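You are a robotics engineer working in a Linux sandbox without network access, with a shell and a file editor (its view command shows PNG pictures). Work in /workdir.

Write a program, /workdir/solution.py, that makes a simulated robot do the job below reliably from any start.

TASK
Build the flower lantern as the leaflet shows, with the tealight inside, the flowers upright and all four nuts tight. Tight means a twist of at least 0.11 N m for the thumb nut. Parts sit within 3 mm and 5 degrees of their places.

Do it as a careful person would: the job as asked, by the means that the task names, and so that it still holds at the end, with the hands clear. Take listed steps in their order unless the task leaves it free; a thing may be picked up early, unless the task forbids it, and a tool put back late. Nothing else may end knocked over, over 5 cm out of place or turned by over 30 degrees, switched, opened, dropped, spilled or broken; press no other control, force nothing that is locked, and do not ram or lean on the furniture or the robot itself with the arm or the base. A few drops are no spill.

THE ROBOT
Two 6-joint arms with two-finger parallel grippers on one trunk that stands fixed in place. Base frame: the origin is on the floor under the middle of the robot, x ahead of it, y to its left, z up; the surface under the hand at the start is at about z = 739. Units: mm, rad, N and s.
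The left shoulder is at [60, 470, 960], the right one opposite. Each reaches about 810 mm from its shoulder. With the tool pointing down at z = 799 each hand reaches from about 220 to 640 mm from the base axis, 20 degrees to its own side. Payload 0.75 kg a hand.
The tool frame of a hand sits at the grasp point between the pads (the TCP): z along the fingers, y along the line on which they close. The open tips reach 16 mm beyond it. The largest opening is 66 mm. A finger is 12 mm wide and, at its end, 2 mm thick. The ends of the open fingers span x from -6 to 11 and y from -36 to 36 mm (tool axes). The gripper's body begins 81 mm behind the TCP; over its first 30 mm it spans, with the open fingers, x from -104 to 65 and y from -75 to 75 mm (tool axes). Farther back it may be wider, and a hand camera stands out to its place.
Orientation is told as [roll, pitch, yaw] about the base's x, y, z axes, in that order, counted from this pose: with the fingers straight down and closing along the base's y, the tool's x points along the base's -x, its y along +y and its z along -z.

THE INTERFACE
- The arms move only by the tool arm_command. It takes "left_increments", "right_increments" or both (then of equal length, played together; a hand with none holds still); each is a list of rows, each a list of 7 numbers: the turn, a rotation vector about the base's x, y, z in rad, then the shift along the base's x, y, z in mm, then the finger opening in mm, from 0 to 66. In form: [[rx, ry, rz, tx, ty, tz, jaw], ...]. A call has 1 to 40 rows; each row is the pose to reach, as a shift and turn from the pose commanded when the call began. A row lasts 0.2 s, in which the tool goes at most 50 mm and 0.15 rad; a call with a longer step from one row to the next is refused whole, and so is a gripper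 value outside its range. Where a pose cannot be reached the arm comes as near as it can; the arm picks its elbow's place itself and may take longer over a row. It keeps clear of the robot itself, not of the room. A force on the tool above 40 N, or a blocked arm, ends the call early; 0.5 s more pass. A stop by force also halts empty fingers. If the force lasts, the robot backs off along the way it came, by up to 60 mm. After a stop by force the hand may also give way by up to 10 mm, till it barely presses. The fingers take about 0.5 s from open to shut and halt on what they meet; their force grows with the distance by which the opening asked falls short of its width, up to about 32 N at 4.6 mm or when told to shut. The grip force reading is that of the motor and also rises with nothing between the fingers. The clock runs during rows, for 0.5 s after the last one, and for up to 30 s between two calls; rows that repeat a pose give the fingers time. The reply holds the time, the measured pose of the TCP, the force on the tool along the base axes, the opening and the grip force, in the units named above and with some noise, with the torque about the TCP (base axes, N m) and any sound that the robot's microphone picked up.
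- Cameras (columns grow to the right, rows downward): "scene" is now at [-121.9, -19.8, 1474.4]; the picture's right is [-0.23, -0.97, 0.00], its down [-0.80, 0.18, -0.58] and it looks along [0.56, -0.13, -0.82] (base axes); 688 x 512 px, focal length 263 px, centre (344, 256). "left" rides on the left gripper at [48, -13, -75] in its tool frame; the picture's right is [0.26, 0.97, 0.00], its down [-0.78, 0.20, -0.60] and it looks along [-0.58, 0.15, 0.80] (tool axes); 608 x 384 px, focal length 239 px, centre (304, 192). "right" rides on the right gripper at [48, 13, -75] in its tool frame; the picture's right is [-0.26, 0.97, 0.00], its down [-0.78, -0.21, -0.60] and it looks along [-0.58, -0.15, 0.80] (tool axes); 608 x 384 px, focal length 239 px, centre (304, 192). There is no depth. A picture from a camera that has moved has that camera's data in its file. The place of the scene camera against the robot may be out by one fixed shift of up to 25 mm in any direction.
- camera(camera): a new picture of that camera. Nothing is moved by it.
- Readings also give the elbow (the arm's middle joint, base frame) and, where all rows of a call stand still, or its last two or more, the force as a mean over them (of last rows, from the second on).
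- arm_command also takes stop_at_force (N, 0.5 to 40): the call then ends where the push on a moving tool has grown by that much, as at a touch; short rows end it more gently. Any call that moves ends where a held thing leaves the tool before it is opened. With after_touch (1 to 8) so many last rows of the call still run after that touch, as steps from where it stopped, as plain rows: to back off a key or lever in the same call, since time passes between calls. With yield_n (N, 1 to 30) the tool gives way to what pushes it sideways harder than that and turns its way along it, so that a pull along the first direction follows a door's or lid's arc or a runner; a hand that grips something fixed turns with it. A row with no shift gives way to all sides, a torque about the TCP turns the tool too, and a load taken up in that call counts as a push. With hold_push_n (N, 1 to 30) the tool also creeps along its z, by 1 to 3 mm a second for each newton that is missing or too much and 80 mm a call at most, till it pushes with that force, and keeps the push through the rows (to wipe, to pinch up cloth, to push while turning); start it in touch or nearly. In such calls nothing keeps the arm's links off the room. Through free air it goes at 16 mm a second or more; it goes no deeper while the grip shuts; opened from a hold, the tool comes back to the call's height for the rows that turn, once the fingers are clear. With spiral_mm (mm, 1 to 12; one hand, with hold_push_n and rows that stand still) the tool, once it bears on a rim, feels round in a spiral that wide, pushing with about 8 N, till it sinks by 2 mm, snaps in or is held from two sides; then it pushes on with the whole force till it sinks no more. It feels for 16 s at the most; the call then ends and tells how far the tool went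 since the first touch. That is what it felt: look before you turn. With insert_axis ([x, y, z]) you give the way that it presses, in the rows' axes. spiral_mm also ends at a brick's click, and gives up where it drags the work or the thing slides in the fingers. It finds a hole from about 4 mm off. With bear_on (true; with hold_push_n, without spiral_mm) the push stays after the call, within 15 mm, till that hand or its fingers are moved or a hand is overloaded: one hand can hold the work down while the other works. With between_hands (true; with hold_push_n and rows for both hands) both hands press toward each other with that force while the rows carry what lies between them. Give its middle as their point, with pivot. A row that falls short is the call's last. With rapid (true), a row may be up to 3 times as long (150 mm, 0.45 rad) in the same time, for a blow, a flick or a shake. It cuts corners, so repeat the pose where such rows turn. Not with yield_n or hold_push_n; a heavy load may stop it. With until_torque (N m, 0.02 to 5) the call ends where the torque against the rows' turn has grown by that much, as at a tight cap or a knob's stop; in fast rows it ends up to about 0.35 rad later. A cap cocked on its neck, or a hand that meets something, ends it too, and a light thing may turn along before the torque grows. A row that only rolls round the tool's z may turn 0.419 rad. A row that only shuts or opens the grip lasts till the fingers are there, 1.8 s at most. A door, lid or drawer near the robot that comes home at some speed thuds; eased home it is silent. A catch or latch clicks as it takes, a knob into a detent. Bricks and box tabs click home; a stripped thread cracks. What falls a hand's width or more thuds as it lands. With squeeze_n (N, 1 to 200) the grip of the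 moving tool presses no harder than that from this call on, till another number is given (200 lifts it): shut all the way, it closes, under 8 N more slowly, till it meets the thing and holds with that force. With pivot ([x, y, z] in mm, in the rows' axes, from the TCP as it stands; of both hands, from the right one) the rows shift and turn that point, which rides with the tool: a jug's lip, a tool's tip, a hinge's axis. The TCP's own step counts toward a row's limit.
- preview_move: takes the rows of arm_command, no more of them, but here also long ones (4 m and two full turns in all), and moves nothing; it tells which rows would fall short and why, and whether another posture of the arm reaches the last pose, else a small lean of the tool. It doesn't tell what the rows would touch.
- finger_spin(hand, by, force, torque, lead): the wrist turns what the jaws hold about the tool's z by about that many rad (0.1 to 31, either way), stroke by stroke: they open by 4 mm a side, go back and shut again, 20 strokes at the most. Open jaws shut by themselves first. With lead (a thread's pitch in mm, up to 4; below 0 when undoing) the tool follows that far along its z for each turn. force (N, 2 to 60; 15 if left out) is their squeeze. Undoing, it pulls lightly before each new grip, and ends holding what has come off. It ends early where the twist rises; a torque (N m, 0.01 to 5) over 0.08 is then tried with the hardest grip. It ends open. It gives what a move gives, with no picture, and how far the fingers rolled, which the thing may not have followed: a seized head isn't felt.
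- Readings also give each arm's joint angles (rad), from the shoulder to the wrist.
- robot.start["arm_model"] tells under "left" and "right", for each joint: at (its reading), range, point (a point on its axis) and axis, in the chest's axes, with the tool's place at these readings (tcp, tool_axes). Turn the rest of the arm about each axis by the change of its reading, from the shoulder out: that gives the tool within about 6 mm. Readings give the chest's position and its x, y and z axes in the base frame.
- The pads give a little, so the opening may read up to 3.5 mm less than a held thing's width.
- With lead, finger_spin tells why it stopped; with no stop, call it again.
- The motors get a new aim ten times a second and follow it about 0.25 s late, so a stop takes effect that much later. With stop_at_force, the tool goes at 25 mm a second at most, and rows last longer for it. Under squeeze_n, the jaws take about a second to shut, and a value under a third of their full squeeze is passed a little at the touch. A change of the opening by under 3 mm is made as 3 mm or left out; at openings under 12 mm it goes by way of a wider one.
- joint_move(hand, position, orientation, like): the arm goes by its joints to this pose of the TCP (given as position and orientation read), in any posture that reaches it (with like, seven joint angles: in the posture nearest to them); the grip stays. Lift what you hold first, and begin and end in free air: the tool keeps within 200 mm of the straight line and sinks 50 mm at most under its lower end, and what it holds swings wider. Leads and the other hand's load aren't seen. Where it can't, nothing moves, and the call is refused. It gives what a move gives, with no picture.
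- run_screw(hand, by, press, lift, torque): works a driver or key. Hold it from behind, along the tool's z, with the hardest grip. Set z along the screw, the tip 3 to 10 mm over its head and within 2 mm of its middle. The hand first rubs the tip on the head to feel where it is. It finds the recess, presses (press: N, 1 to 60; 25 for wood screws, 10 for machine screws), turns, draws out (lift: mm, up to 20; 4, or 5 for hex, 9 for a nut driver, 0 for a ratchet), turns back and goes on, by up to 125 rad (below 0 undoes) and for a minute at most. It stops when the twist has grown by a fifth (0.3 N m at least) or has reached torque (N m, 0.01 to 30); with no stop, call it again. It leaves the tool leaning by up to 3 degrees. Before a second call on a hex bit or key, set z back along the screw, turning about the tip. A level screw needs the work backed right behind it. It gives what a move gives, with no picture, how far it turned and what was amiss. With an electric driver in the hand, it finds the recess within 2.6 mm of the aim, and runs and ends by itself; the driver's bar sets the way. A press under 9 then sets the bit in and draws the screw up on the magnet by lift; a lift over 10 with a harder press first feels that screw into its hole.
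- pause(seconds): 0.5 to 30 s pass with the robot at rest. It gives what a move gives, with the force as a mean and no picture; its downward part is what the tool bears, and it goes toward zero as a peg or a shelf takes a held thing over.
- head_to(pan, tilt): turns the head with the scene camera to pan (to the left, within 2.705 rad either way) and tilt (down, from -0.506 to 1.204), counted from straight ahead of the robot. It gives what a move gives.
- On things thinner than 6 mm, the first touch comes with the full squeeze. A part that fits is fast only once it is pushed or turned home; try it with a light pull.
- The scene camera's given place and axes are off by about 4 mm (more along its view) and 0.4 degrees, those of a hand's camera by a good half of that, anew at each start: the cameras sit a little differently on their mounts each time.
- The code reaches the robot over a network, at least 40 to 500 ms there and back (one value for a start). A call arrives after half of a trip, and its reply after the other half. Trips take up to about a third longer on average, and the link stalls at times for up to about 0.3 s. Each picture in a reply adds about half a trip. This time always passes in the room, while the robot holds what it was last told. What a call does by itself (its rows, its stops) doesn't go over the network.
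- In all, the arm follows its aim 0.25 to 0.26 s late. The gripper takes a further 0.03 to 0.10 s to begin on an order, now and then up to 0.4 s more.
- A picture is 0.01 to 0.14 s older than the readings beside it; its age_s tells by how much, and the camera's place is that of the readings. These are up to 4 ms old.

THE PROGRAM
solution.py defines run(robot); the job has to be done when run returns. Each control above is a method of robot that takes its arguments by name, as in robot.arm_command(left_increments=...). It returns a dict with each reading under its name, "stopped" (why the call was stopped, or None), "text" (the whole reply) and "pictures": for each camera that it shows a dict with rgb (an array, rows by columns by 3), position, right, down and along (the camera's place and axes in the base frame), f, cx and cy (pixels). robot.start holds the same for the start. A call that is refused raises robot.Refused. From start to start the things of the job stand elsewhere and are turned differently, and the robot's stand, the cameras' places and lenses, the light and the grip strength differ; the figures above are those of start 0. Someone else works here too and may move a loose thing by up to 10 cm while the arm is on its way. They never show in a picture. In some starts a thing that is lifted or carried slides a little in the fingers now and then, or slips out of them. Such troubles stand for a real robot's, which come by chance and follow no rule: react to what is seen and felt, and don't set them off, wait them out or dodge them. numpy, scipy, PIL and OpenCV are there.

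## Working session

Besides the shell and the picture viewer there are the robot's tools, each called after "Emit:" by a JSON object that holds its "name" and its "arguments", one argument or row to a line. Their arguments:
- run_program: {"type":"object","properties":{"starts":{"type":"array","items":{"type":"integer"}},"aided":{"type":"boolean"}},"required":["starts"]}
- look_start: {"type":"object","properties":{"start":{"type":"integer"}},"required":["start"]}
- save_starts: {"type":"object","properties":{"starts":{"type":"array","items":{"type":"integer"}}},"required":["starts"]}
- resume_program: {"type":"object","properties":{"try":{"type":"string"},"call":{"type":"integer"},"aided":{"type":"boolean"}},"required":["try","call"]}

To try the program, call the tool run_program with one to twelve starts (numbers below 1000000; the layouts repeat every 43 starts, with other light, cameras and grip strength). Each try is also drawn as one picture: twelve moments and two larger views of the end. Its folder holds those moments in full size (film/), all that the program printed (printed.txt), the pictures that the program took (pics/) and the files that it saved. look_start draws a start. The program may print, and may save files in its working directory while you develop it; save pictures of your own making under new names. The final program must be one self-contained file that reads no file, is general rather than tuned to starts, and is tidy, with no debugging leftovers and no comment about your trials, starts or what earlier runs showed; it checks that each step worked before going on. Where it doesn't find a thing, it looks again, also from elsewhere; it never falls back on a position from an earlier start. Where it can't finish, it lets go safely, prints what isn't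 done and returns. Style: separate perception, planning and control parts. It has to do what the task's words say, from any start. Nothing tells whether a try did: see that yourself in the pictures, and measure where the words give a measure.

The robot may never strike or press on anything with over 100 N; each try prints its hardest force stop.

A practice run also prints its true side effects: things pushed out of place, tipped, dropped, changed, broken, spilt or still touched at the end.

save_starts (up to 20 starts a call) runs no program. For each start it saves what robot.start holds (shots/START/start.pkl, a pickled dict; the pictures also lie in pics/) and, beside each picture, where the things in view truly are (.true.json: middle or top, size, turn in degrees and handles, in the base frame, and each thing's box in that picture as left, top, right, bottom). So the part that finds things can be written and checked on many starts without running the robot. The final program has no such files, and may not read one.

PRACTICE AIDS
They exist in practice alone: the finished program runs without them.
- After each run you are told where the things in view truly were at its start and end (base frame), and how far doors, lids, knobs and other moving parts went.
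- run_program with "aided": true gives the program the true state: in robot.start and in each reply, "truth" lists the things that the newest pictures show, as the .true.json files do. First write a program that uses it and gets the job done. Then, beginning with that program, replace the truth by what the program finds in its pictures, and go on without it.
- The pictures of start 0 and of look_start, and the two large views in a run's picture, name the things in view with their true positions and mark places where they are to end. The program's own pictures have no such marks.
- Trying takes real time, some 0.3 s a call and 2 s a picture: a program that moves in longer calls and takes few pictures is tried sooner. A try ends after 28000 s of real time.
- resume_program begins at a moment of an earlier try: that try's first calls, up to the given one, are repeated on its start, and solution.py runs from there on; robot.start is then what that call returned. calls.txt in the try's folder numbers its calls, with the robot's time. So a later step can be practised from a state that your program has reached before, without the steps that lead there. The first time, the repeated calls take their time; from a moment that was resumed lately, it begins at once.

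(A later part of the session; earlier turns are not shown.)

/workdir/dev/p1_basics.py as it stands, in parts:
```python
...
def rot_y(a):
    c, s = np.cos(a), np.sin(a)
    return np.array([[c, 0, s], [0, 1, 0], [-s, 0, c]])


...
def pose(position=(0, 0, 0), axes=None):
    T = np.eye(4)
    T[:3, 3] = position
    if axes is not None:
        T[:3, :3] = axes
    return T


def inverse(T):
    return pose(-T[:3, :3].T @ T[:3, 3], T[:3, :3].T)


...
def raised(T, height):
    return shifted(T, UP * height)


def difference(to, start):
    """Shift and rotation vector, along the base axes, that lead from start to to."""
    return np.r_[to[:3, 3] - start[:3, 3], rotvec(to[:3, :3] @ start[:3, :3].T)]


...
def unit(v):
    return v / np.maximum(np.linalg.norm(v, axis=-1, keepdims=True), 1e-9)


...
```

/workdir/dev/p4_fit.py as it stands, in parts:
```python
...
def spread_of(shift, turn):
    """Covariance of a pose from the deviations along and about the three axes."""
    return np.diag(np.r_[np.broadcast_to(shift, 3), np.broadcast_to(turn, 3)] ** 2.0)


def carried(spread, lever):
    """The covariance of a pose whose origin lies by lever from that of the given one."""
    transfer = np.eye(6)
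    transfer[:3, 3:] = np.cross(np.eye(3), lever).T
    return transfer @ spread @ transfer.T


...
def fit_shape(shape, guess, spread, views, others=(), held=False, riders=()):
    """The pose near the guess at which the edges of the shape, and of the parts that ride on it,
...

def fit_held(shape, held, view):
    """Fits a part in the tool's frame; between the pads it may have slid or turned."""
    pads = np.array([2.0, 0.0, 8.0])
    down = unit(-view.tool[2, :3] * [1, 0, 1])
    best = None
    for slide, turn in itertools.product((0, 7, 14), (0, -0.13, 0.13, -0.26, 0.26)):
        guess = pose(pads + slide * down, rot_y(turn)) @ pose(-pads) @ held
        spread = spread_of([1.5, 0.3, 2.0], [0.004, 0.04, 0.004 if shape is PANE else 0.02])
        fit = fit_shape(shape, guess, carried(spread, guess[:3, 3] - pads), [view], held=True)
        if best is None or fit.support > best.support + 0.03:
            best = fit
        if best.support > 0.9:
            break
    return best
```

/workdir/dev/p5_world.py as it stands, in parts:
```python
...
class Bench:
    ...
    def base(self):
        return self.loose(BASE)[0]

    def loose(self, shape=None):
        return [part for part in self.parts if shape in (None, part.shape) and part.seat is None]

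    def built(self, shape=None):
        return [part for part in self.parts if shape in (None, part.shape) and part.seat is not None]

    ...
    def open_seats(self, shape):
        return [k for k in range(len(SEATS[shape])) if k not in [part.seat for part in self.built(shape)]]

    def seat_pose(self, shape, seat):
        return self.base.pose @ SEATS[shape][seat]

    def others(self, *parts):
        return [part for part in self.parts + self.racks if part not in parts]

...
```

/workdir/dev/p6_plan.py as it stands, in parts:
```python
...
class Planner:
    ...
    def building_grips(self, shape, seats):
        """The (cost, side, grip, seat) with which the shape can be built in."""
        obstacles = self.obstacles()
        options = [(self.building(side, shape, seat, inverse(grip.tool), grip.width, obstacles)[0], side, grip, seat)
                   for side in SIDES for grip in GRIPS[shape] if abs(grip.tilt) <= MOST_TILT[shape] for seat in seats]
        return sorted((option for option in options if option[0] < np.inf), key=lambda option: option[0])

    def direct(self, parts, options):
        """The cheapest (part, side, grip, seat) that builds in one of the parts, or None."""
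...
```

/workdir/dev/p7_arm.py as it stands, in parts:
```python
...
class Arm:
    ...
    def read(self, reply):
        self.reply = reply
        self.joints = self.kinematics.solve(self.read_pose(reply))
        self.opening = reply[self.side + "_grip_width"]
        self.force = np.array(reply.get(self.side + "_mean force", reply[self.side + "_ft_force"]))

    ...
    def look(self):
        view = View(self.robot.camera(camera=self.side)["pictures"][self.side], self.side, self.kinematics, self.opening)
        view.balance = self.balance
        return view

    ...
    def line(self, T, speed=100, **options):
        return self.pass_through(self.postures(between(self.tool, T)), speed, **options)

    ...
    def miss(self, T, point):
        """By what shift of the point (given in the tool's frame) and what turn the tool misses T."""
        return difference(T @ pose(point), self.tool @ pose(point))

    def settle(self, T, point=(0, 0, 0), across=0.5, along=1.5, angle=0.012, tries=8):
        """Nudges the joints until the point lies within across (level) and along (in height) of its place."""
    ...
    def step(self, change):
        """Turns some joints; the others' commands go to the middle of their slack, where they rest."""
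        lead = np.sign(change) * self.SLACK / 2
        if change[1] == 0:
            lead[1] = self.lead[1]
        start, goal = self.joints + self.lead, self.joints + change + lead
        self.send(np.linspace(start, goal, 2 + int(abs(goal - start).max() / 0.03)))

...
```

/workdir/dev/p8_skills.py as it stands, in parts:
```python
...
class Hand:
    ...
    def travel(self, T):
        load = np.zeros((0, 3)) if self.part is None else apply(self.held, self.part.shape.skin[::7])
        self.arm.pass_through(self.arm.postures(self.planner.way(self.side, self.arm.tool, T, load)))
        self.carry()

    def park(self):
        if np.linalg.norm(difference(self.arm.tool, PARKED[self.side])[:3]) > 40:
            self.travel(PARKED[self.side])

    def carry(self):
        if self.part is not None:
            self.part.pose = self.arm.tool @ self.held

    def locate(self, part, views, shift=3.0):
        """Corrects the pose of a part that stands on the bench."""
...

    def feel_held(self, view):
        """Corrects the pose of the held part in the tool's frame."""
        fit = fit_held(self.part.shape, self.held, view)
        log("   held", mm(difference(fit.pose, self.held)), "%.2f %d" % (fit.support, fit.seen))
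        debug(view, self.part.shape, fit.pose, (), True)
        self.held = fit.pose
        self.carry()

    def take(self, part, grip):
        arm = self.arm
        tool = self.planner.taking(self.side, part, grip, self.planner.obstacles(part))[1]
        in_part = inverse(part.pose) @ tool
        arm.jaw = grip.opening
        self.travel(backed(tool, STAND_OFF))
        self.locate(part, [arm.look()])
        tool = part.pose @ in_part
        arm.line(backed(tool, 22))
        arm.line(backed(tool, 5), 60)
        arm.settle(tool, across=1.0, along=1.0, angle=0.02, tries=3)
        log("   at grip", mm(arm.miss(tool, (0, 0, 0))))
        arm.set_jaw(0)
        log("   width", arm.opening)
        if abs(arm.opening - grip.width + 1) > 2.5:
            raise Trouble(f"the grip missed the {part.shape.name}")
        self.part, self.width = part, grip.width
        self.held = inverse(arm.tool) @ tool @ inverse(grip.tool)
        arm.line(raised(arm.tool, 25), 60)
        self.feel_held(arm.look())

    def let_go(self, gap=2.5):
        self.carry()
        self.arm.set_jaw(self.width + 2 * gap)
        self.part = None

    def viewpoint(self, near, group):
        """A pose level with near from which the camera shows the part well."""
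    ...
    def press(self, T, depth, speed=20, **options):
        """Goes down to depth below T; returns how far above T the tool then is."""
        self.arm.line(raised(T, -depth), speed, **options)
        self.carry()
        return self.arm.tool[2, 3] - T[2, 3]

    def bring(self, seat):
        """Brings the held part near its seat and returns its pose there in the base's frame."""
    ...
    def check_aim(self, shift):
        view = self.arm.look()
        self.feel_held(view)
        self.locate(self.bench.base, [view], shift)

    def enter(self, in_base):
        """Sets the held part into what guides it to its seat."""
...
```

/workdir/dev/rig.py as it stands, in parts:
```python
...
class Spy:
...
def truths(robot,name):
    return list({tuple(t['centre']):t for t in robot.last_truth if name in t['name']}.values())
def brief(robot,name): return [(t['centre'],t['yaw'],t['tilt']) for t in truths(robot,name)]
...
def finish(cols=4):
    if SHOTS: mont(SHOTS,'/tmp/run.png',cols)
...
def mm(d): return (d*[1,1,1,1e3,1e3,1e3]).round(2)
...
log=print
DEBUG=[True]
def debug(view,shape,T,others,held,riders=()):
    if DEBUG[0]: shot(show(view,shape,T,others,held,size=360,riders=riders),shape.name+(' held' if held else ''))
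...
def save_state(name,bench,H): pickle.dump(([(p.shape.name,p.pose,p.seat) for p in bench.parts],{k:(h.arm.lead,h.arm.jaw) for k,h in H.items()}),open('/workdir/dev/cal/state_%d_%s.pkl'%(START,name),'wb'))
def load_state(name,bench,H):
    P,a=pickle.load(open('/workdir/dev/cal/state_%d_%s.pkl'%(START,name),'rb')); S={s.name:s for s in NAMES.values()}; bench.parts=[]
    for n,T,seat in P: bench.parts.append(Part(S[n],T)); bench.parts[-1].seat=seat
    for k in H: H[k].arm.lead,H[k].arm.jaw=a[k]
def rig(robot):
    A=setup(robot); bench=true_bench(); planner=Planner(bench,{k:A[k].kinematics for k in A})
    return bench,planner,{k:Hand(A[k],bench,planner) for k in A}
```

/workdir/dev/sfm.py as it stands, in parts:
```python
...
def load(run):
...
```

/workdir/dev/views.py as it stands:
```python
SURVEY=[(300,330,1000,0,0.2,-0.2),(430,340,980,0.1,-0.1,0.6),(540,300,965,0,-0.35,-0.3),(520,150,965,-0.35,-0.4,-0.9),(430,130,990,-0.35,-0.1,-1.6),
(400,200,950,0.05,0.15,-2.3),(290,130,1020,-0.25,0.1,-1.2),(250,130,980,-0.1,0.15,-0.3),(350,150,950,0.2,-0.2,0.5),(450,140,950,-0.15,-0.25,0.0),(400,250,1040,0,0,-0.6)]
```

View /workdir/start0/pics/000_scene.png

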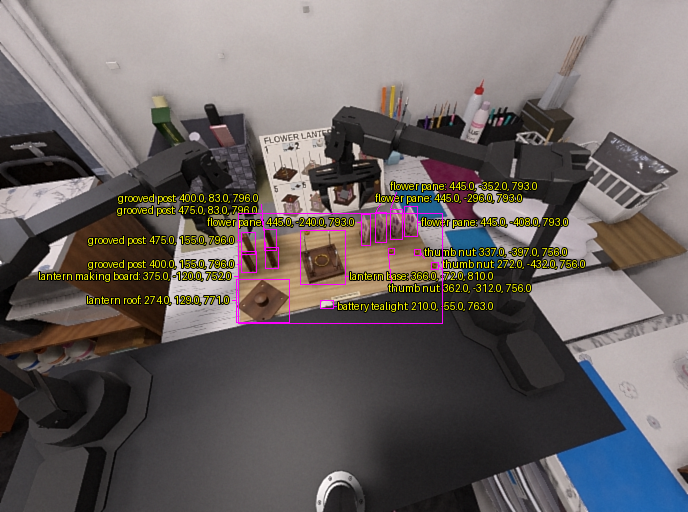

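```bash
cd /workdir; cat dev/tab.py; python3 dev/tab.py | cut -c1-220; ls runs; tail -5 runs/021_start3/calls.txt; grep -n "calls" runs/021_start3/printed.txt; ls dev/cal
```

```text
import json
def truth(i):
    seen={}
    for c in ['scene','left','right']:
        for t in json.load(open(f'shots/{i}/pics/000_{c}.true.json'))['things']:
            if 'size' not in t: continue
            seen[(t['name'],tuple(t['centre']))]=t
    return list(seen.values())
if __name__=='__main__':
  for i in range(46):
    T=truth(i)
    g=lambda n:[t for t in T if t['name']==n]
    if not g('lantern making board'): print(i,'NO BOARD',[(t['name'],t['centre']) for t in T]); continue
    b=g('lantern making board')[0]
    f=lambda t:"(%d,%d,%d y%d t%d)"%(*t['centre'],t['yaw'],t['tilt'])
    print(i,'board',f(b),'base',*map(f,g('lantern base')),'roof',*map(f,g('lantern roof')),'tea',*map(f,g('battery tealight')))
    print('      nuts',*map(f,g('thumb nut')), 'npost',len(g('grooved post')),'npane',len(g('flower pane')), set(t['name'] for t in T)-{'lantern making board','lantern base','lantern roof','battery tealight','thumb nut','grooved post','flower pane'})
    rel=sorted((round(t['centre'][0]-b['centre'][0]),round(t['centre'][1]-b['centre'][1]),t['yaw'],t['tilt']) for t in g('grooved post')+g('flower pane'))
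    if i==0: rel0=rel; print(rel)
    elif rel!=rel0: print('      ',rel)
0 board (375,-120,752 y-90 t0) base (366,-72,810 y-86 t0) roof (274,129,771 y-47 t0) tea (210,-55,763 y157 t22)
      nuts (362,-312,756 y-13 t0) (512,-44,757 y56 t0) (337,-397,756 y170 t0) (272,-432,756 y-141 t0) npost 4 npane 4 set()
[(25, 203, -90.0, 0), (25, 275, -90.0, 0), (70, -288, 0.0, 2), (70, -232, 0.0, 2), (70, -176, 0.0, 2), (70, -120, 0.0, 2), (100, 203, -90.0, 0), (100, 275, -90.0, 0)]
1 board (475,-20,752 y-90 t0) base (424,1,809 y-133 t0) roof (401,273,771 y151 t0) tea (635,153,766 y-50 t28)
      nuts (353,161,756 y-117 t0) (541,123,756 y-85 t0) (440,-226,756 y60 t0) (467,-296,756 y-21 t0) npost 4 npane 4 set()
2 board (425,-20,752 y-90 t0) base (462,-32,810 y71 t0) roof (318,189,771 y-40 t0) tea (588,-161,765 y-146 t21)
      nuts (415,-188,756 y-148 t0) (320,-173,756 y-105 t0) (556,-232,757 y78 t0) (330,-323,756 y103 t0) npost 4 npane 4 set()
3 board (375,-20,752 y-90 t0) base (307,-18,809 y-99 t0) roof (302,166,771 y-19 t0) tea (523,37,769 y12 t0)
      nuts (337,-199,756 y-39 t0) (433,-44,756 y175 t0) (536,-246,752 y-30 t29) npost 4 npane 4 {'grey silicone mat'}
4 board (525,-20,752 y-90 t0) base (565,-43,810 y-90 t0) roof (404,41,771 y169 t0) tea (428,-152,768 y170 t0)
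      nuts (385,-257,756 y7 t0) (521,-183,756 y65 t0) (460,-289,756 y-116 t0) (396,-321,756 y150 t0) npost 4 npane 4 set()
5 board (475,-20,752 y-90 t0) base (501,-24,810 y-170 t0) roof (352,93,771 y0 t0) tea (521,127,769 y143 t0)
      nuts (341,-229,756 y174 t0) (352,-20,756 y12 t0) (381,-310,756 y83 t0) (455,-321,756 y-17 t0) npost 4 npane 4 set()
6 board (475,80,752 y-90 t0) base (525,80,810 y-90 t0) roof (374,100,771 y-61 t0) tea (446,413,764 y38 t27)
      nuts (452,-32,756 y90 t0) (419,-101,756 y175 t0) (394,-206,756 y-110 t0) (460,-226,756 y-160 t0) npost 4 npane 4 set()
7 board (425,30,752 y-90 t0) base (454,101,810 y107 t0) roof (291,10,771 y12 t0) tea (405,291,769 y77 t0)
      nuts (583,140,752 y-149 t37) (572,-287,757 y-68 t0) (385,-281,756 y-171 t0) (572,-222,757 y179 t0) npost 4 npane 4 set()
8 NO BOARD [('lantern base', [525.0, 80.0, 810.0]), ('battery tealight', [615.0, 177.0, 769.0]), ('lantern roof', [381.0, 320.0, 771.0]), ('grooved post', [575.0, 355.0, 796.0]), ('flower pane', [545.0, -40.0, 793.0]), (
9 board (475,-20,752 y-90 t0) base (525,-20,810 y-90 t0) roof (391,191,771 y33 t0) tea (605,105,769 y139 t0)
      nuts (315,-81,745 y81 t0) (330,-31,756 y-60 t0) (400,-313,756 y-123 t0) (466,-279,756 y46 t0) npost 4 npane 4 set()
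10 board (475,80,752 y-90 t0) base (510,63,810 y89 t0) roof (382,294,771 y12 t0) tea (342,77,768 y84 t0)
      nuts (316,147,750 y103 t43) (367,17,756 y-121 t0) (462,-145,756 y31 t0) (346,-189,756 y113 t0) npost 4 npane 4 set()
11 board (475,-70,752 y-90 t0) base (525,-70,810 y-90 t0) roof (395,116,771 y-133 t0) tea (634,245,767 y-130 t29)
      nuts (476,-167,756 y-72 t0) (372,-121,756 y118 t0) (474,-355,756 y-71 t0) (380,-369,756 y-109 t0) npost 4 npane 4 set()
12 board (475,30,752 y-90 t0) base (451,27,810 y-168 t0) roof (356,266,771 y-158 t0) tea (464,-83,769 y122 t0)
      nuts (313,-301,748 y-63 t90) (548,-36,756 y161 t0) (461,-177,756 y104 t0) (390,-169,756 y24 t0) npost 4 npane 4 set()
13 board (525,-70,752 y-90 t0) base (575,-70,810 y-90 t0) roof (421,90,771 y39 t0) tea (508,-190,769 y84 t0)
      nuts (452,-221,756 y-117 t0) (398,-94,756 y-129 t0) (441,-380,756 y27 t0) (492,-267,756 y-62 t0) npost 4 npane 4 set()
14 board (425,30,752 y-90 t0) base (369,18,809 y33 t0) roof (341,337,771 y95 t0) tea (460,180,769 y-175 t0)
      nuts (565,28,757 y-111 t0) (338,-299,750 y-114 t46) (404,-236,756 y-102 t0) (303,-221,756 y69 t0) npost 4 npane 4 set()
15 board (375,-70,752 y-90 t0) base (425,-70,810 y-90 t0) roof (273,-29,771 y-131 t0) tea (506,79,769 y-147 t0)
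      nuts (420,-409,748 y-155 t90) (239,-244,756 y103 t0) (252,-346,756 y-75 t0) (514,-271,757 y-83 t0) npost 4 npane 4 set()
16 board (425,30,752 y-90 t0) base (357,-24,809 y-75 t0) roof (350,180,771 y-90 t0) tea (322,282,768 y83 t0)
      nuts (331,80,756 y38 t0) (280,76,756 y56 t0) (303,-284,756 y61 t0) (344,-204,756 y38 t0) npost 4 npane 4 set()
17 board (475,-20,752 y-90 t0) base (494,-40,810 y-70 t0) roof (412,267,771 y171 t0) tea (516,126,769 y5 t0)
      nuts (364,-129,756 y-15 t0) (316,-311,750 y97 t38) (356,-323,756 y-2 t0) (471,-288,756 y-91 t0) npost 4 npane 4 set()
18 board (425,30,752 y-90 t0) base (475,30,810 y-90 t0) roof (347,211,771 y-113 t0) tea (568,189,769 y95 t0)
      nuts (388,-86,756 y41 t0) (279,-271,756 y44 t0) (444,-173,756 y177 t0) (405,-273,756 y176 t0) npost 4 npane 4 set()
19 board (425,-70,752 y-90 t0) base (435,-98,810 y179 t0) roof (293,-178,771 y-170 t0) tea (388,198,768 y161 t0)
      nuts (559,-6,757 y129 t0) (486,79,756 y68 t0) (392,-313,756 y-157 t0) (355,-368,756 y-16 t0) npost 4 npane 4 set()
20 board (425,-20,752 y-90 t0) base (427,-33,810 y-129 t0) roof (294,160,771 y-87 t0) tea (351,282,768 y-36 t0)
      nuts (266,-45,750 y-141 t47) (439,132,756 y-132 t0) (322,-223,756 y135 t0) (407,-257,756 y82 t0) npost 4 npane 4 set()
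21 board (375,-20,752 y-90 t0) base (425,-20,810 y-90 t0) roof (304,191,771 y70 t0) tea (377,-171,769 y89 t0)
      nuts (260,-81,756 y-100 t0) (271,-29,756 y-114 t0) (254,-234,756 y-100 t0) (332,-316,756 y-80 t0) npost 4 npane 4 set()
22 board (425,-70,752 y-90 t0) base (475,-70,810 y-90 t0) roof (314,27,771 y4 t0) tea (409,71,769 y84 t0)
      nuts (293,-367,756 y55 t0) (306,-250,756 y87 t0) (422,-309,756 y108 t0) (374,-367,756 y-166 t0) npost 4 npane 4 set()
23 board (375,-20,752 y-90 t0) base (425,-20,810 y-90 t0) roof (305,281,771 y19 t0) tea (540,-110,765 y-177 t19)
      nuts (217,-113,750 y86 t43) (380,-118,756 y48 t0) (538,-252,751 y-89 t90) (538,-297,751 y-84 t90) npost 4 npane 4 set()
24 board (425,30,752 y-90 t0) base (460,-2,810 y-14 t0) roof (342,288,771 y-73 t0) tea (587,189,766 y38 t22)
      nuts (329,22,756 y-105 t0) (573,-37,757 y-54 t0) (425,-247,756 y-17 t0) (605,-272,747 y111 t180) npost 4 npane 4 set()
25 board (475,80,752 y-90 t0) base (526,44,810 y7 t0) roof (406,280,771 y-82 t0) tea (337,112,768 y-56 t0)
      nuts (340,-116,756 y32 t0) (364,-14,756 y-17 t0) (607,-218,757 y-135 t0) (351,-210,756 y-1 t0) npost 4 npane 4 set()
26 board (425,30,752 y-90 t0) base (475,30,810 y-90 t0) roof (353,200,771 y-90 t0) tea (330,9,768 y-120 t0)
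      nuts (290,-256,756 y-63 t0) (452,-300,750 y-147 t42) (302,-209,756 y127 t0) npost 4 npane 4 {'grey silicone mat'}
27 board (425,30,752 y-90 t0) base (475,30,810 y-90 t0) roof (307,291,771 y-116 t0) tea (546,184,769 y-118 t0)
      nuts (454,-61,756 y111 t0) (332,12,756 y-172 t0) (400,-187,756 y-166 t0) (314,-167,756 y-50 t0) npost 4 npane 4 set()
28 NO BOARD [('lantern base', [525.0, 30.0, 810.0]), ('battery tealight', [634.0, -105.0, 767.0]), ('lantern roof', [359.0, 224.0, 771.0]), ('grooved post', [575.0, 305.0, 796.0]), ('flower pane', [545.0, -90.0, 793.0]),
29 board (475,80,752 y-90 t0) base (525,80,810 y-90 t0) roof (349,136,771 y112 t0) tea (311,-27,764 y84 t24)
      nuts (385,17,756 y-63 t0) (375,-81,756 y-100 t0) (465,-119,756 y164 t0) (409,-154,756 y149 t0) npost 4 npane 4 set()
30 board (475,-20,752 y-90 t0) base (469,-30,810 y-97 t0) roof (358,199,771 y147 t0) tea (333,-80,768 y141 t0)
      nuts (603,-157,757 y105 t0) (316,-144,750 y-97 t47) (404,-259,756 y57 t0) (447,-219,756 y-145 t0) npost 4 npane 4 set()
31 board (475,-70,752 y-90 t0) base (503,-81,810 y109 t0) roof (382,123,771 y41 t0) tea (337,-60,768 y11 t0)
      nuts (621,-196,757 y126 t0) (400,-170,756 y38 t0) (355,-377,756 y121 t0) (481,-308,756 y174 t0) npost 4 npane 4 set()
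32 board (425,-20,752 y-90 t0) base (475,-20,810 y-90 t0) roof (316,-46,771 y81 t0) tea (399,149,768 y-156 t0)
      nuts (422,-183,756 y73 t0) (312,-176,756 y83 t0) (350,-230,756 y-90 t0) (315,-315,756 y-170 t0) npost 4 npane 4 set()
33 board (375,-20,752 y-90 t0) base (358,-49,810 y-165 t0) roof (300,182,771 y145 t0) tea (422,107,769 y22 t0)
      nuts (520,35,757 y156 t0) (368,-177,756 y97 t0) (335,-278,756 y-122 t0) (274,-281,756 y-117 t0) npost 4 npane 4 set()
34 board (475,-20,752 y-90 t0) base (525,-20,810 y-90 t0) roof (390,43,771 y-2 t0) tea (621,146,769 y-79 t0)
      nuts (353,193,756 y162 t0) (500,102,756 y49 t0) (470,-331,756 y9 t0) (414,-318,756 y-57 t0) npost 4 npane 4 set()
35 board (425,30,752 y-90 t0) base (478,129,810 y-106 t0) roof (304,78,771 y-172 t0) tea (585,-48,766 y75 t28)
      nuts (455,-60,756 y-18 t0) (399,-124,756 y-111 t0) (379,-203,756 y149 t0) (325,-217,756 y9 t0) npost 4 npane 4 set()
36 board (475,-20,752 y-90 t0) base (525,-20,810 y-90 t0) roof (394,96,771 y180 t0) tea (307,-65,763 y-43 t19)
      nuts (621,-174,757 y-99 t0) (332,-170,756 y170 t0) (407,-322,756 y-116 t0) (619,-253,757 y-23 t0) npost 4 npane 4 set()
37 NO BOARD [('lantern base', [502.0, 82.0, 810.0]), ('battery tealight', [379.0, 205.0, 768.0]), ('lantern roof', [377.0, 360.0, 771.0]), ('grooved post', [575.0, 355.0, 796.0]), ('flower pane', [545.0, -40.0, 793.0]), 
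38 board (425,-70,752 y-90 t0) base (446,-92,810 y-169 t0) roof (293,118,771 y96 t0) tea (501,22,769 y33 t0)
      nuts (284,-208,756 y14 t0) (299,-91,756 y50 t0) (415,-329,756 y176 t0) (295,-306,756 y-72 t0) npost 4 npane 4 set()
39 board (375,-20,752 y-90 t0) base (425,-20,810 y-90 t0) roof (308,255,771 y74 t0) tea (209,-99,763 y-145 t22)
      nuts (393,102,756 y-82 t0) (295,-215,756 y-171 t0) (280,-254,756 y-72 t0) (386,-246,756 y-169 t0) npost 4 npane 4 set()
40 board (425,30,752 y-90 t0) base (475,30,810 y-90 t0) roof (325,274,771 y159 t0) tea (542,364,764 y35 t28)
      nuts (281,-308,748 y22 t90) (332,72,756 y69 t0) (406,-203,756 y-76 t0) (349,-175,756 y-142 t0) npost 4 npane 4 set()
41 board (425,30,752 y-90 t0) base (475,30,810 y-90 t0) roof (310,162,771 y12 t0) tea (584,49,767 y63 t29)
      nuts (301,-52,756 y83 t0) (301,-162,756 y-144 t0) (351,-277,756 y-44 t0) (399,-176,756 y-13 t0) npost 4 npane 4 set()
42 board (475,-70,752 y-90 t0) base (513,-101,810 y-80 t0) roof (350,-1,771 y87 t0) tea (432,234,768 y136 t0)
      nuts (495,76,756 y152 t0) (539,75,756 y71 t0) (480,-268,756 y117 t0) (447,-328,756 y-109 t0) npost 4 npane 4 set()
43 board (375,-120,752 y-90 t0) base (366,-72,810 y-86 t0) roof (274,129,771 y-47 t0) tea (210,-55,763 y157 t22)
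      nuts (362,-312,756 y-13 t0) (512,-44,757 y56 t0) (337,-397,756 y170 t0) (272,-432,756 y-141 t0) npost 4 npane 4 set()
44 board (475,-20,752 y-90 t0) base (424,1,809 y-133 t0) roof (401,273,771 y151 t0) tea (635,153,766 y-50 t28)
      nuts (353,161,756 y-117 t0) (541,123,756 y-85 t0) (440,-226,756 y60 t0) (467,-296,756 y-21 t0) npost 4 npane 4 set()
45 board (425,-20,752 y-90 t0) base (462,-32,810 y71 t0) roof (318,189,771 y-40 t0) tea (588,-161,765 y-146 t21)
      nuts (415,-188,756 y-148 t0) (320,-173,756 y-105 t0) (556,-232,757 y78 t0) (330,-323,756 y103 t0) npost 4 npane 4 set()
002_start1
005_start9
006_start16
006_start3
007_start3
008_start3
009_start3
010_start3
011_start3
012_start3
013_start3
014_start3
015_start3
016_start3
017_start3
018_start3
019_start3
020_start3
021_start3
022_start3
023_start3
024_start3
275 409.4 s arm_command
276 411.1 s arm_command
277 411.3 s camera
278 431.4 s finger_spin
279 431.7 s camera
100:calls 170
3.pkl
state_3_posts.pkl
state_3_roof.pkl
```

```bash
cd /workdir; python3 - <<'EOF'
s=open('dev/p4_fit.py').read()
i=s.index('def fit_held')
s=s[:i]+'''def fit_held(shape, held, view, pivoted=False):
    """Fits a part in the tool's frame; between the pads it may have slid down, or turned if it was pushed."""
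    pads = np.array([2.0, 0.0, 8.0])
    down = unit(-view.tool[2, :3] * [1, 0, 1])
    spread = spread_of([0.5, 0.3, 0.5], [0.004, 0.03 if pivoted else 0.015, 0.004 if shape is PANE else 0.02])
    spread[:3, :3] += 2.5 ** 2 * np.outer(down, down)
    best = None
    for turn, slide in itertools.product((0, -0.1, 0.1, -0.2, 0.2) if pivoted else (0,), (0, 6, 12)):
        guess = pose(pads + slide * down, rot_y(turn)) @ pose(-pads) @ held
        fit = fit_shape(shape, guess, carried(spread, guess[:3, 3] - pads), [view], held=True)
        if best is None or fit.support > best.support + 0.08:
            best = fit
        if best.support > 0.9:
            break
    return best
'''
open('dev/p4_fit.py','w').write(s)
s=open('dev/p8_skills.py').read()
s=s.replace('''        self.held = inverse(arm.tool) @ tool @ inverse(grip.tool)
        arm.line(raised(arm.tool, 25), 60)''','''        self.held = inverse(arm.tool) @ tool @ inverse(grip.tool)
        self.held[1, 3] = inverse(grip.tool)[1, 3]
        view = arm.look()
        spread = spread_of([1.5, 1.5, 0.4], 0.015)
        into = np.kron(np.eye(2), view.tool[:3, :3].T)
        fit = fit_shape(part.shape, self.held, into @ spread @ into.T, [view], self.bench.others(part), held=True)
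        log("   gripped", mm(difference(fit.pose, self.held)), "%.2f %d" % (fit.support, fit.seen))
        debug(view, part.shape, fit.pose, self.bench.others(part), True)
        self.held = fit.pose
        arm.line(raised(arm.tool, 25), 60)''')
s=s.replace("def feel_held(self, view):","def feel_held(self, view, pivoted=False):").replace("fit_held(self.part.shape, self.held, view)","fit_held(self.part.shape, self.held, view, pivoted)")
open('dev/p8_skills.py','w').write(s)
EOF
cat > solution.py <<'EOF'
exec(open('/workdir/dev/rig.py').read())
def run(robot):
    robot=Spy(robot)
    try: body(robot)
    finally: finish(5); pickle.dump(robot.log,open('log.pkl','wb'))
def body(robot):
    global log
    bench,planner,H=rig(robot); load_state('posts',bench,H)
    for p in bench.built(POST): p.pose=bench.seat_pose(POST,p.seat)
    for n,shape in enumerate([ROOF,NUT]):
        DEBUG[0]=n>0
        t=time.time(); opts=planner.building_grips(shape,bench.open_seats(shape)); plan=planner.direct(bench.loose(shape),opts)
        if plan is None: print('no plan',shape.name,[(round(o[0],1),o[1],round(o[2].tilt,2)) for o in opts]); continue
        part,side,grip,seat=plan; h=H[side]; arm=h.arm
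        print(shape.name,side,grip.tilt,seat,'plan %.1fs'%(time.time()-t),'t',arm.reply['t'])
        H['left' if side=='right' else 'right'].park()
        h.take(part,grip)
        if shape is NUT: nut(robot,h,seat); continue
        tool=h.enter(h.bring(seat)); p=h.held[:3,3]
        print('   seat',h.press(tool,5),mm(arm.miss(tool,p)),arm.force)
        h.let_go(5 if shape is ROOF else 2.5); part.seat=seat; print('   open',mm(arm.miss(tool,p)))
        part.pose=bench.seat_pose(shape,seat)
        arm.line(raised(tool,45),60); h.locate(bench.base,[arm.look()],1.5); print('   rel',brief(robot,'base'),brief(robot,shape.name))
        if shape is ROOF: save_state('roof',bench,H); print('calls',robot.n)
def tell(r): return [l for l in r['text'].split('\n') if not l.startswith(('left','right','chest','head'))]
def nut(robot,h,seat):
    arm=h.arm; bench=h.bench; in_base=h.bring(seat)
    aim=lambda height: raised(bench.base.pose@in_base@inverse(h.held),ENTRY[NUT]+height)
    h.travel(aim(16)); arm.line(aim(7),20); h.carry(); h.check_aim(1.0); foot=h.held[:3,3]; print('foot',foot, 'joints',arm.joints)
    arm.line(aim(3),20); arm.settle(aim(3),foot,across=0.6,tries=5); print('above',mm(arm.miss(aim(3),foot)))
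    def state(tag,r=None):
        debug(arm.look(),NUT,h.held,(),True)
        print(tag,mm(arm.miss(aim(0),foot)),arm.force,arm.reply[h.side+'_torque'],arm.opening,'q6 %.2f'%arm.joints[5],[(t['centre'],t['yaw'],t['tilt']) for t in truths(robot,'nut') if t['centre'][2]>800],brief(robot,'base'),tell(r) if r else '')
    h.press(aim(0),4); state('touch')
    for k in range(3):
        q=arm.joints.copy(); q[5]+=0.8
        if q[5]>2.9: break
        arm.step(q-arm.joints); state('rolled',arm.reply)
    for k in range(8):
        r=robot.finger_spin(hand=h.side,by=12,force=15,torque=0.15,lead=0.8); arm.read(r); state('spin',r)
        if r['stopped']: break
EOF
```

```text
(no output)
```

Emit:
{"name": "resume_program", "arguments": {
  "try": "015_start3",
  "call": 88,
  "aided": true
}}

```text
start 3: the program ran to its end; ended at 343 s after 62 calls; force stops 0; side effects: none; picture: runs/025_start3/film.png
truly, at the start (base frame, mm): lantern base middle [307.0, -18.0, 809.0], turned -99.0 degrees; battery tealight middle [523.0, 37.0, 769.0], turned 12.0 degrees; lantern roof middle [302.0, 166.0, 771.0], turned -19.0 degrees; grooved post middle [475.0, 255.0, 796.0], turned -90.0 degrees; flower pane middle [445.0, -140.0, 793.0], turned 0.0 degrees; grooved post middle [475.0, 183.0, 796.0], turned -90.0 degrees; flower pane middle [445.0, -196.0, 793.0], turned 0.0 degrees; grooved post middle [400.0, 255.0, 796.0], turned -90.0 degrees; flower pane middle [445.0, -252.0, 793.0], turned 0.0 degrees; grooved post middle [400.0, 183.0, 796.0], turned -90.0 degrees; flower pane middle [445.0, -308.0, 793.0], turned 0.0 degrees; thumb nut middle [337.0, -199.0, 756.0], turned -39.0 degrees; thumb nut middle [433.0, -44.0, 756.0], turned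 175.0 degrees; thumb nut middle [536.0, -246.0, 752.0], turned -30.0 degrees; lantern making board middle [375.0, -20.0, 752.0], turned -90.0 degrees; grey silicone mat middle [478.0, -3.0, 741.0], turned 180.0 degrees
truly, at the end (base frame, mm): lantern base middle [314.0, -23.0, 809.0], turned -104.0 degrees; battery tealight middle [523.0, 37.0, 769.0], turned 12.0 degrees; lantern roof middle [315.0, -23.0, 877.0], turned -14.0 degrees; grooved post middle [285.0, 25.0, 810.0], turned 166.0 degrees; flower pane middle [445.0, -140.0, 793.0], turned 0.0 degrees; flower pane middle [445.0, -196.0, 793.0], turned 0.0 degrees; grooved post middle [266.0, -53.0, 810.0], turned 165.0 degrees; flower pane middle [445.0, -252.0, 793.0], turned 0.0 degrees; grooved post middle [344.0, -71.0, 810.0], turned 166.0 degrees; flower pane middle [445.0, -308.0, 793.0], turned 0.0 degrees; thumb nut middle [266.0, -53.0, 872.0], turned -40.0 degrees; thumb nut middle [536.0, -246.0, 751.0], turned -28.0 degrees; lantern making board middle [375.0, -20.0, 752.0], turned -90.0 degrees; grey silicone mat middle [479.0, -3.0, 741.0], turned 180.0 degrees; lantern leaflet middle [685.0, -60.0, 874.0], turned -90.0 degrees
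.03 -3.4 ] [ 1.2 -1.6  0.3]
   in -9.483885105087552 [ 0.79 -1.09  9.49 -1.44 -3.93  1.62] [ 1.5 -2.   2.5]
   seat 1.5735028338000348 [ 0.09 -0.4  -1.58  3.04  2.37  0.55] [-2.9  6.1  6.4]
   open [-0.78  0.14  3.09  2.84  4.39  1.29]
   locate base (306.20 -17.04 750.90 yaw -99.78 tilt 0.19) [-0.25  0.35  1.48 -1.95 -1.72 -1.68] 0.86 848
   rel [([306.0, -18.0, 809.0], -100.0, 0)] [([305.0, -17.0, 877.0], -10.0, 0)]
calls 30
nut right 0.0 3 plan 0.8s t 144.0
   locate nut (336.96 -199.92 750.62 yaw -39.00 tilt 0.05) [-0.04 -0.92  0.22 -0.36  0.89  0.01] 0.83 322
   at grip [-0.5  -0.81 -0.31  5.1  -0.32 -2.05]
   width 18.2
   gripped [ 0.47  0.11  0.15  0.14 17.63 -0.05] 0.88 189
   held [ 0.05  0.07 -0.07 -0.45  3.43  0.08] 0.94 189
   held [ 0.02 -0.11  0.06  0.54  4.14 -0.15] 0.82 189
   locate base (305.90 -18.37 751.23 yaw -99.87 tilt 0.17) [-0.3  -1.33  0.34 -0.2   0.7  -1.62] 0.87 1177
   held [ 0.    0.1  -0.02 -0.87  1.12  0.36] 0.79 189
   locate base (306.02 -19.07 751.49 yaw -99.80 tilt 0.21) [ 0.12 -0.7   0.26 -2.06  1.9   1.28] 0.84 1270
foot [ 1.92  0.17 18.59] joints [ 1.12  0.46  1.49 -0.01  1.2  -0.29]
above [ 0.45 -0.26  0.2  -1.12 -3.11  1.24]
touch [-0.88  0.79  3.33  3.49  0.24 -0.82] [-0.8  0.5  4.9] [-0.05, 0.06, 0.0] 17.9 q6 -0.29 [([260.0, -52.0, 872.0], -20.0, 0)] [([307.0, -20.0, 809.0], -101.0, 0)] 
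rolled [ -1.44   0.62   3.77  -0.85   8.48 794.95] [-1.5 -4.   3. ] [0.14, -0.08, 0.05] 17.7 q6 0.52 [([260.0, -52.0, 872.0], -69.0, 0)] [([307.0, -20.0, 809.0], -101.0, 0)] ['t: 211.3']
rolled [  -1.43    0.95    3.98   -7.2    17.27 1599.37] [-2.7 -6.6  1.3] [0.15, 0.05, 0.01] 17.2 q6 1.33 [([260.0, -51.0, 872.0], -122.0, 0)] [([307.0, -20.0, 809.0], -101.0, 0)] ['t: 217.8']
rolled [  -1.66    0.76    3.94  -28.59   19.73 2401.6 ] [-1.5 -5.9  7.4] [-0.01, 0.18, 0.03] 17.2 q6 2.14 [([260.0, -51.0, 872.0], -169.0, 0)] [([308.0, -19.0, 809.0], -101.0, 0)] ['t: 224.4']
spin [  -4.36   -1.13    8.77  -70.84   12.55 2970.3 ] [ 1.02  2.28 -0.51] [0.17, -0.08, 0.04] 65.8 q6 2.72 [([260.0, -51.0, 871.0], -67.0, 0)] [([307.0, -19.0, 809.0], -101.0, 0)] ['t: 290.6', 'fingers rolled: 4.869', 'strokes: 4']
spin [  -2.55   -0.23    0.03   36.71   30.65 -306.43] [-2.9 -3.4 -0.8] [0.14, -0.05, -0.03] 65.5 q6 -0.57 [([266.0, -53.0, 872.0], -40.0, 0)] [([314.0, -23.0, 809.0], -104.0, 0)] ['t: 342.7', 'stopped: the force on the tool changed by as much as was asked; the commanded pose is now the measured one', 'fingers rolled: 0.0', 'strokes: 0']
```

View /tmp/run.png

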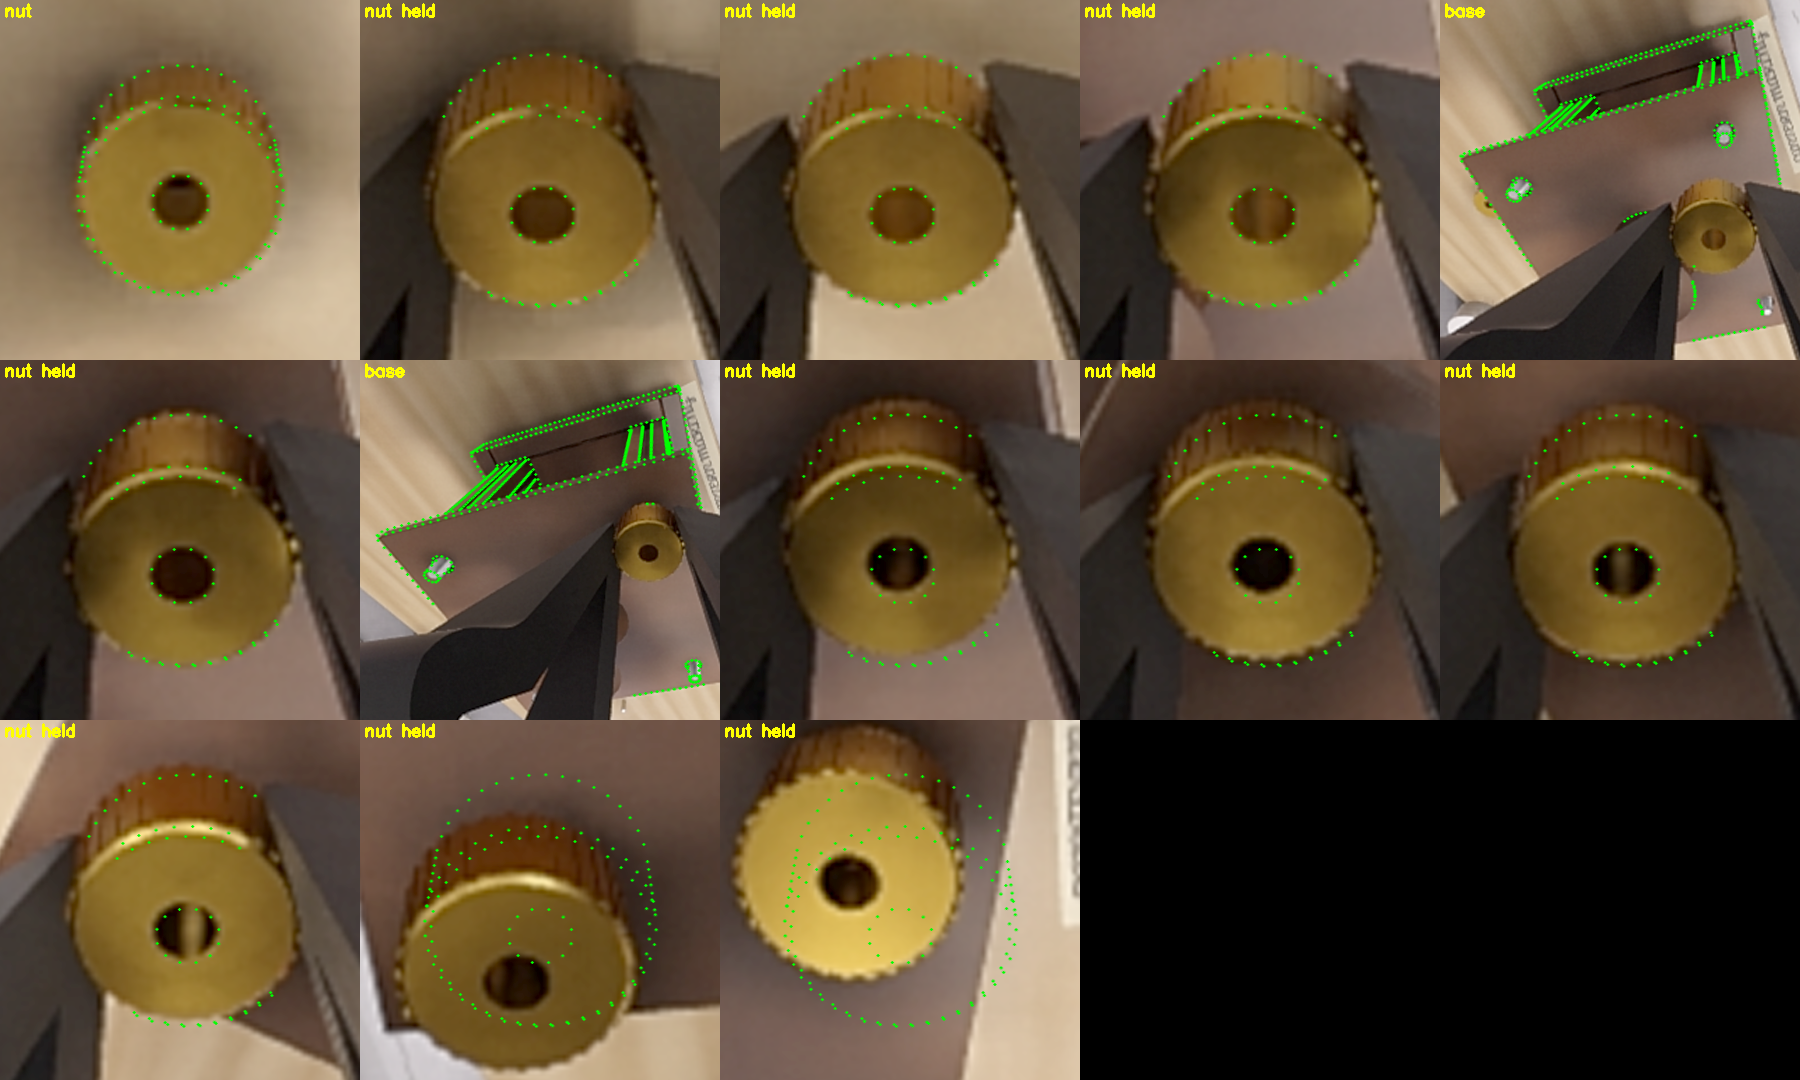

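```bash
cd /workdir; tail -22 runs/025_start3/calls.txt; python3 - <<'EOF'
import pickle
L=pickle.load(open('runs/025_start3/log.pkl','rb'))
for n,k,r in L[-2:]: print(n,k,r['text'])
EOF
```

```text
129 193.9 s arm_command
130 194.2 s camera
131 194.6 s camera
132 197.7 s arm_command
133 198.0 s camera
134 199.3 s arm_command
135 200.9 s arm_command
136 201.2 s camera
137 202.5 s arm_command
138 203.4 s arm_command
139 204.8 s arm_command
140 205.0 s camera
141 211.3 s arm_command
142 211.5 s camera
143 217.8 s arm_command
144 218.1 s camera
145 224.4 s arm_command
146 224.6 s camera
147 290.6 s finger_spin
148 290.9 s camera
149 342.7 s finger_spin
150 342.9 s camera
finger_spin {'hand': 'right', 'by': 12, 'force': 15, 'torque': 0.15, 'lead': 0.8} t: 290.6
left_position: [256.7, 428.0, 1018.3]
left_orientation: [-0.089, -0.035, 0.005]
left_ft_force: [0.2, 0.3, -0.3]
left_mean force: [0.18, -0.06, 0.12]
left_torque: [0.02, 0.02, 0.01]
left_grip_width: 39.8
left_grasp_force: 0.0
left_joint angles: [0.127, -0.555, 0.0, 2.224, 0.084, 1.428, 0.119]
left_elbow: [-46.9, 484.0, 1245.9]
right_position: [266.4, -56.2, 877.6]
right_orientation: [0.035, -0.056, -1.562]
right_ft_force: [0.6, 0.5, -1.3]
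right_mean force: [1.02, 2.28, -0.51]
right_torque: [0.17, -0.08, 0.04]
right_grip_width: 65.8
right_grasp_force: 0.1
right_joint angles: [1.133, 0.492, 0.0, 1.489, -0.059, 1.196, 2.714]
right_elbow: [142.1, -294.1, 1195.9]
chest position: [-0.1, -0.2, 960.0]
chest axes: [[1.0, 0.0, 0.0], [0.0, 1.0, 0.0], [0.0, 0.0, 1.0]]
head pan, tilt: [-0.07, 0.902]
fingers rolled: 4.869
strokes: 4
finger_spin {'hand': 'right', 'by': 12, 'force': 15, 'torque': 0.15, 'lead': 0.8} t: 342.7
left_position: [256.7, 428.0, 1018.4]
left_orientation: [-0.089, -0.037, 0.005]
left_ft_force: [0.3, -1.0, 0.3]
left_torque: [-0.01, 0.0, 0.0]
left_grip_width: 39.8
left_grasp_force: 0.0
left_joint angles: [0.127, -0.555, 0.0, 2.224, 0.084, 1.428, 0.119]
left_elbow: [-46.9, 484.0, 1245.9]
right_position: [264.7, -53.4, 886.2]
right_orientation: [-0.023, 0.049, 1.717]
right_ft_force: [-2.9, -3.4, -0.8]
right_torque: [0.14, -0.05, -0.03]
right_grip_width: 65.5
right_grasp_force: 0.1
right_joint angles: [1.134, 0.482, 0.0, 1.475, -0.051, 1.216, -0.565]
right_elbow: [141.0, -296.0, 1198.1]
chest position: [-0.1, -0.2, 960.0]
chest axes: [[1.0, 0.0, 0.0], [0.0, 1.0, 0.0], [0.0, 0.0, 1.0]]
head pan, tilt: [-0.07, 0.902]
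stopped: the force on the tool changed by as much as was asked; the commanded pose is now the measured one
fingers rolled: 0.0
strokes: 0
```

```bash
cd /workdir
python3 - <<'EOF'
import pickle
L=pickle.load(open('runs/025_start3/log.pkl','rb'))
for n,k,r in L[-9:]: print(n,r['t'],r['right_joint angles'],r['right_position'],r['right_orientation'],r['right_torque'],r['right_grasp_force'])
EOF
grep -h "" runs/00*/printed.txt | grep -i -m10 "preview\|fall short\|commanded"
```

```text
arm_command 200.9 [1.121, 0.461, 0.0, 1.489, -0.007, 1.203, -0.286] [262.9, -53.5, 891.3] [-0.003, 0.013, 1.408] [-0.08, 0.07, 0.0] 33.4
arm_command 202.5 [1.119, 0.464, 0.0, 1.491, -0.003, 1.201, -0.291] [262.7, -53.7, 889.4] [0.002, 0.014, 1.412] [-0.05, 0.02, -0.01] 32.4
arm_command 203.4 [1.119, 0.464, 0.0, 1.491, -0.002, 1.201, -0.293] [262.7, -53.9, 889.0] [0.002, 0.014, 1.41] [-0.02, 0.04, -0.03] 32.9
arm_command 204.8 [1.117, 0.473, 0.0, 1.499, -0.009, 1.187, -0.293] [264.0, -54.9, 882.9] [-0.002, 0.018, 1.412] [-0.05, 0.06, 0.0] 33.5
arm_command 211.3 [1.122, 0.475, 0.0, 1.497, -0.03, 1.187, 0.517] [265.5, -55.5, 882.5] [-0.033, 0.002, 0.616] [0.14, -0.08, 0.05] 33.1
arm_command 217.8 [1.127, 0.48, 0.0, 1.491, -0.045, 1.204, 1.332] [265.6, -57.0, 882.4] [-0.042, -0.033, -0.188] [0.15, 0.05, 0.01] 32.5
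arm_command 224.4 [1.129, 0.483, 0.0, 1.487, -0.049, 1.213, 2.138] [264.9, -57.8, 882.5] [-0.011, -0.061, -0.991] [-0.01, 0.18, 0.03] 33.7
finger_spin 290.6 [1.133, 0.492, 0.0, 1.489, -0.059, 1.196, 2.714] [266.4, -56.2, 877.6] [0.035, -0.056, -1.562] [0.17, -0.08, 0.04] 0.1
finger_spin 342.7 [1.134, 0.482, 0.0, 1.475, -0.051, 1.216, -0.565] [264.7, -53.4, 886.2] [-0.023, 0.049, 1.717] [0.14, -0.05, -0.03] 0.1
left hand would fall short: row 2 (row 2: the arm is stretched; short by 161.0 mm and 0.0 rad; no clear posture reaches the last pose from here)
right hand would fall short: row 2 (row 2: the arm is stretched; short by 161.0 mm and 0.0 rad; no clear posture reaches the last pose from here)
```

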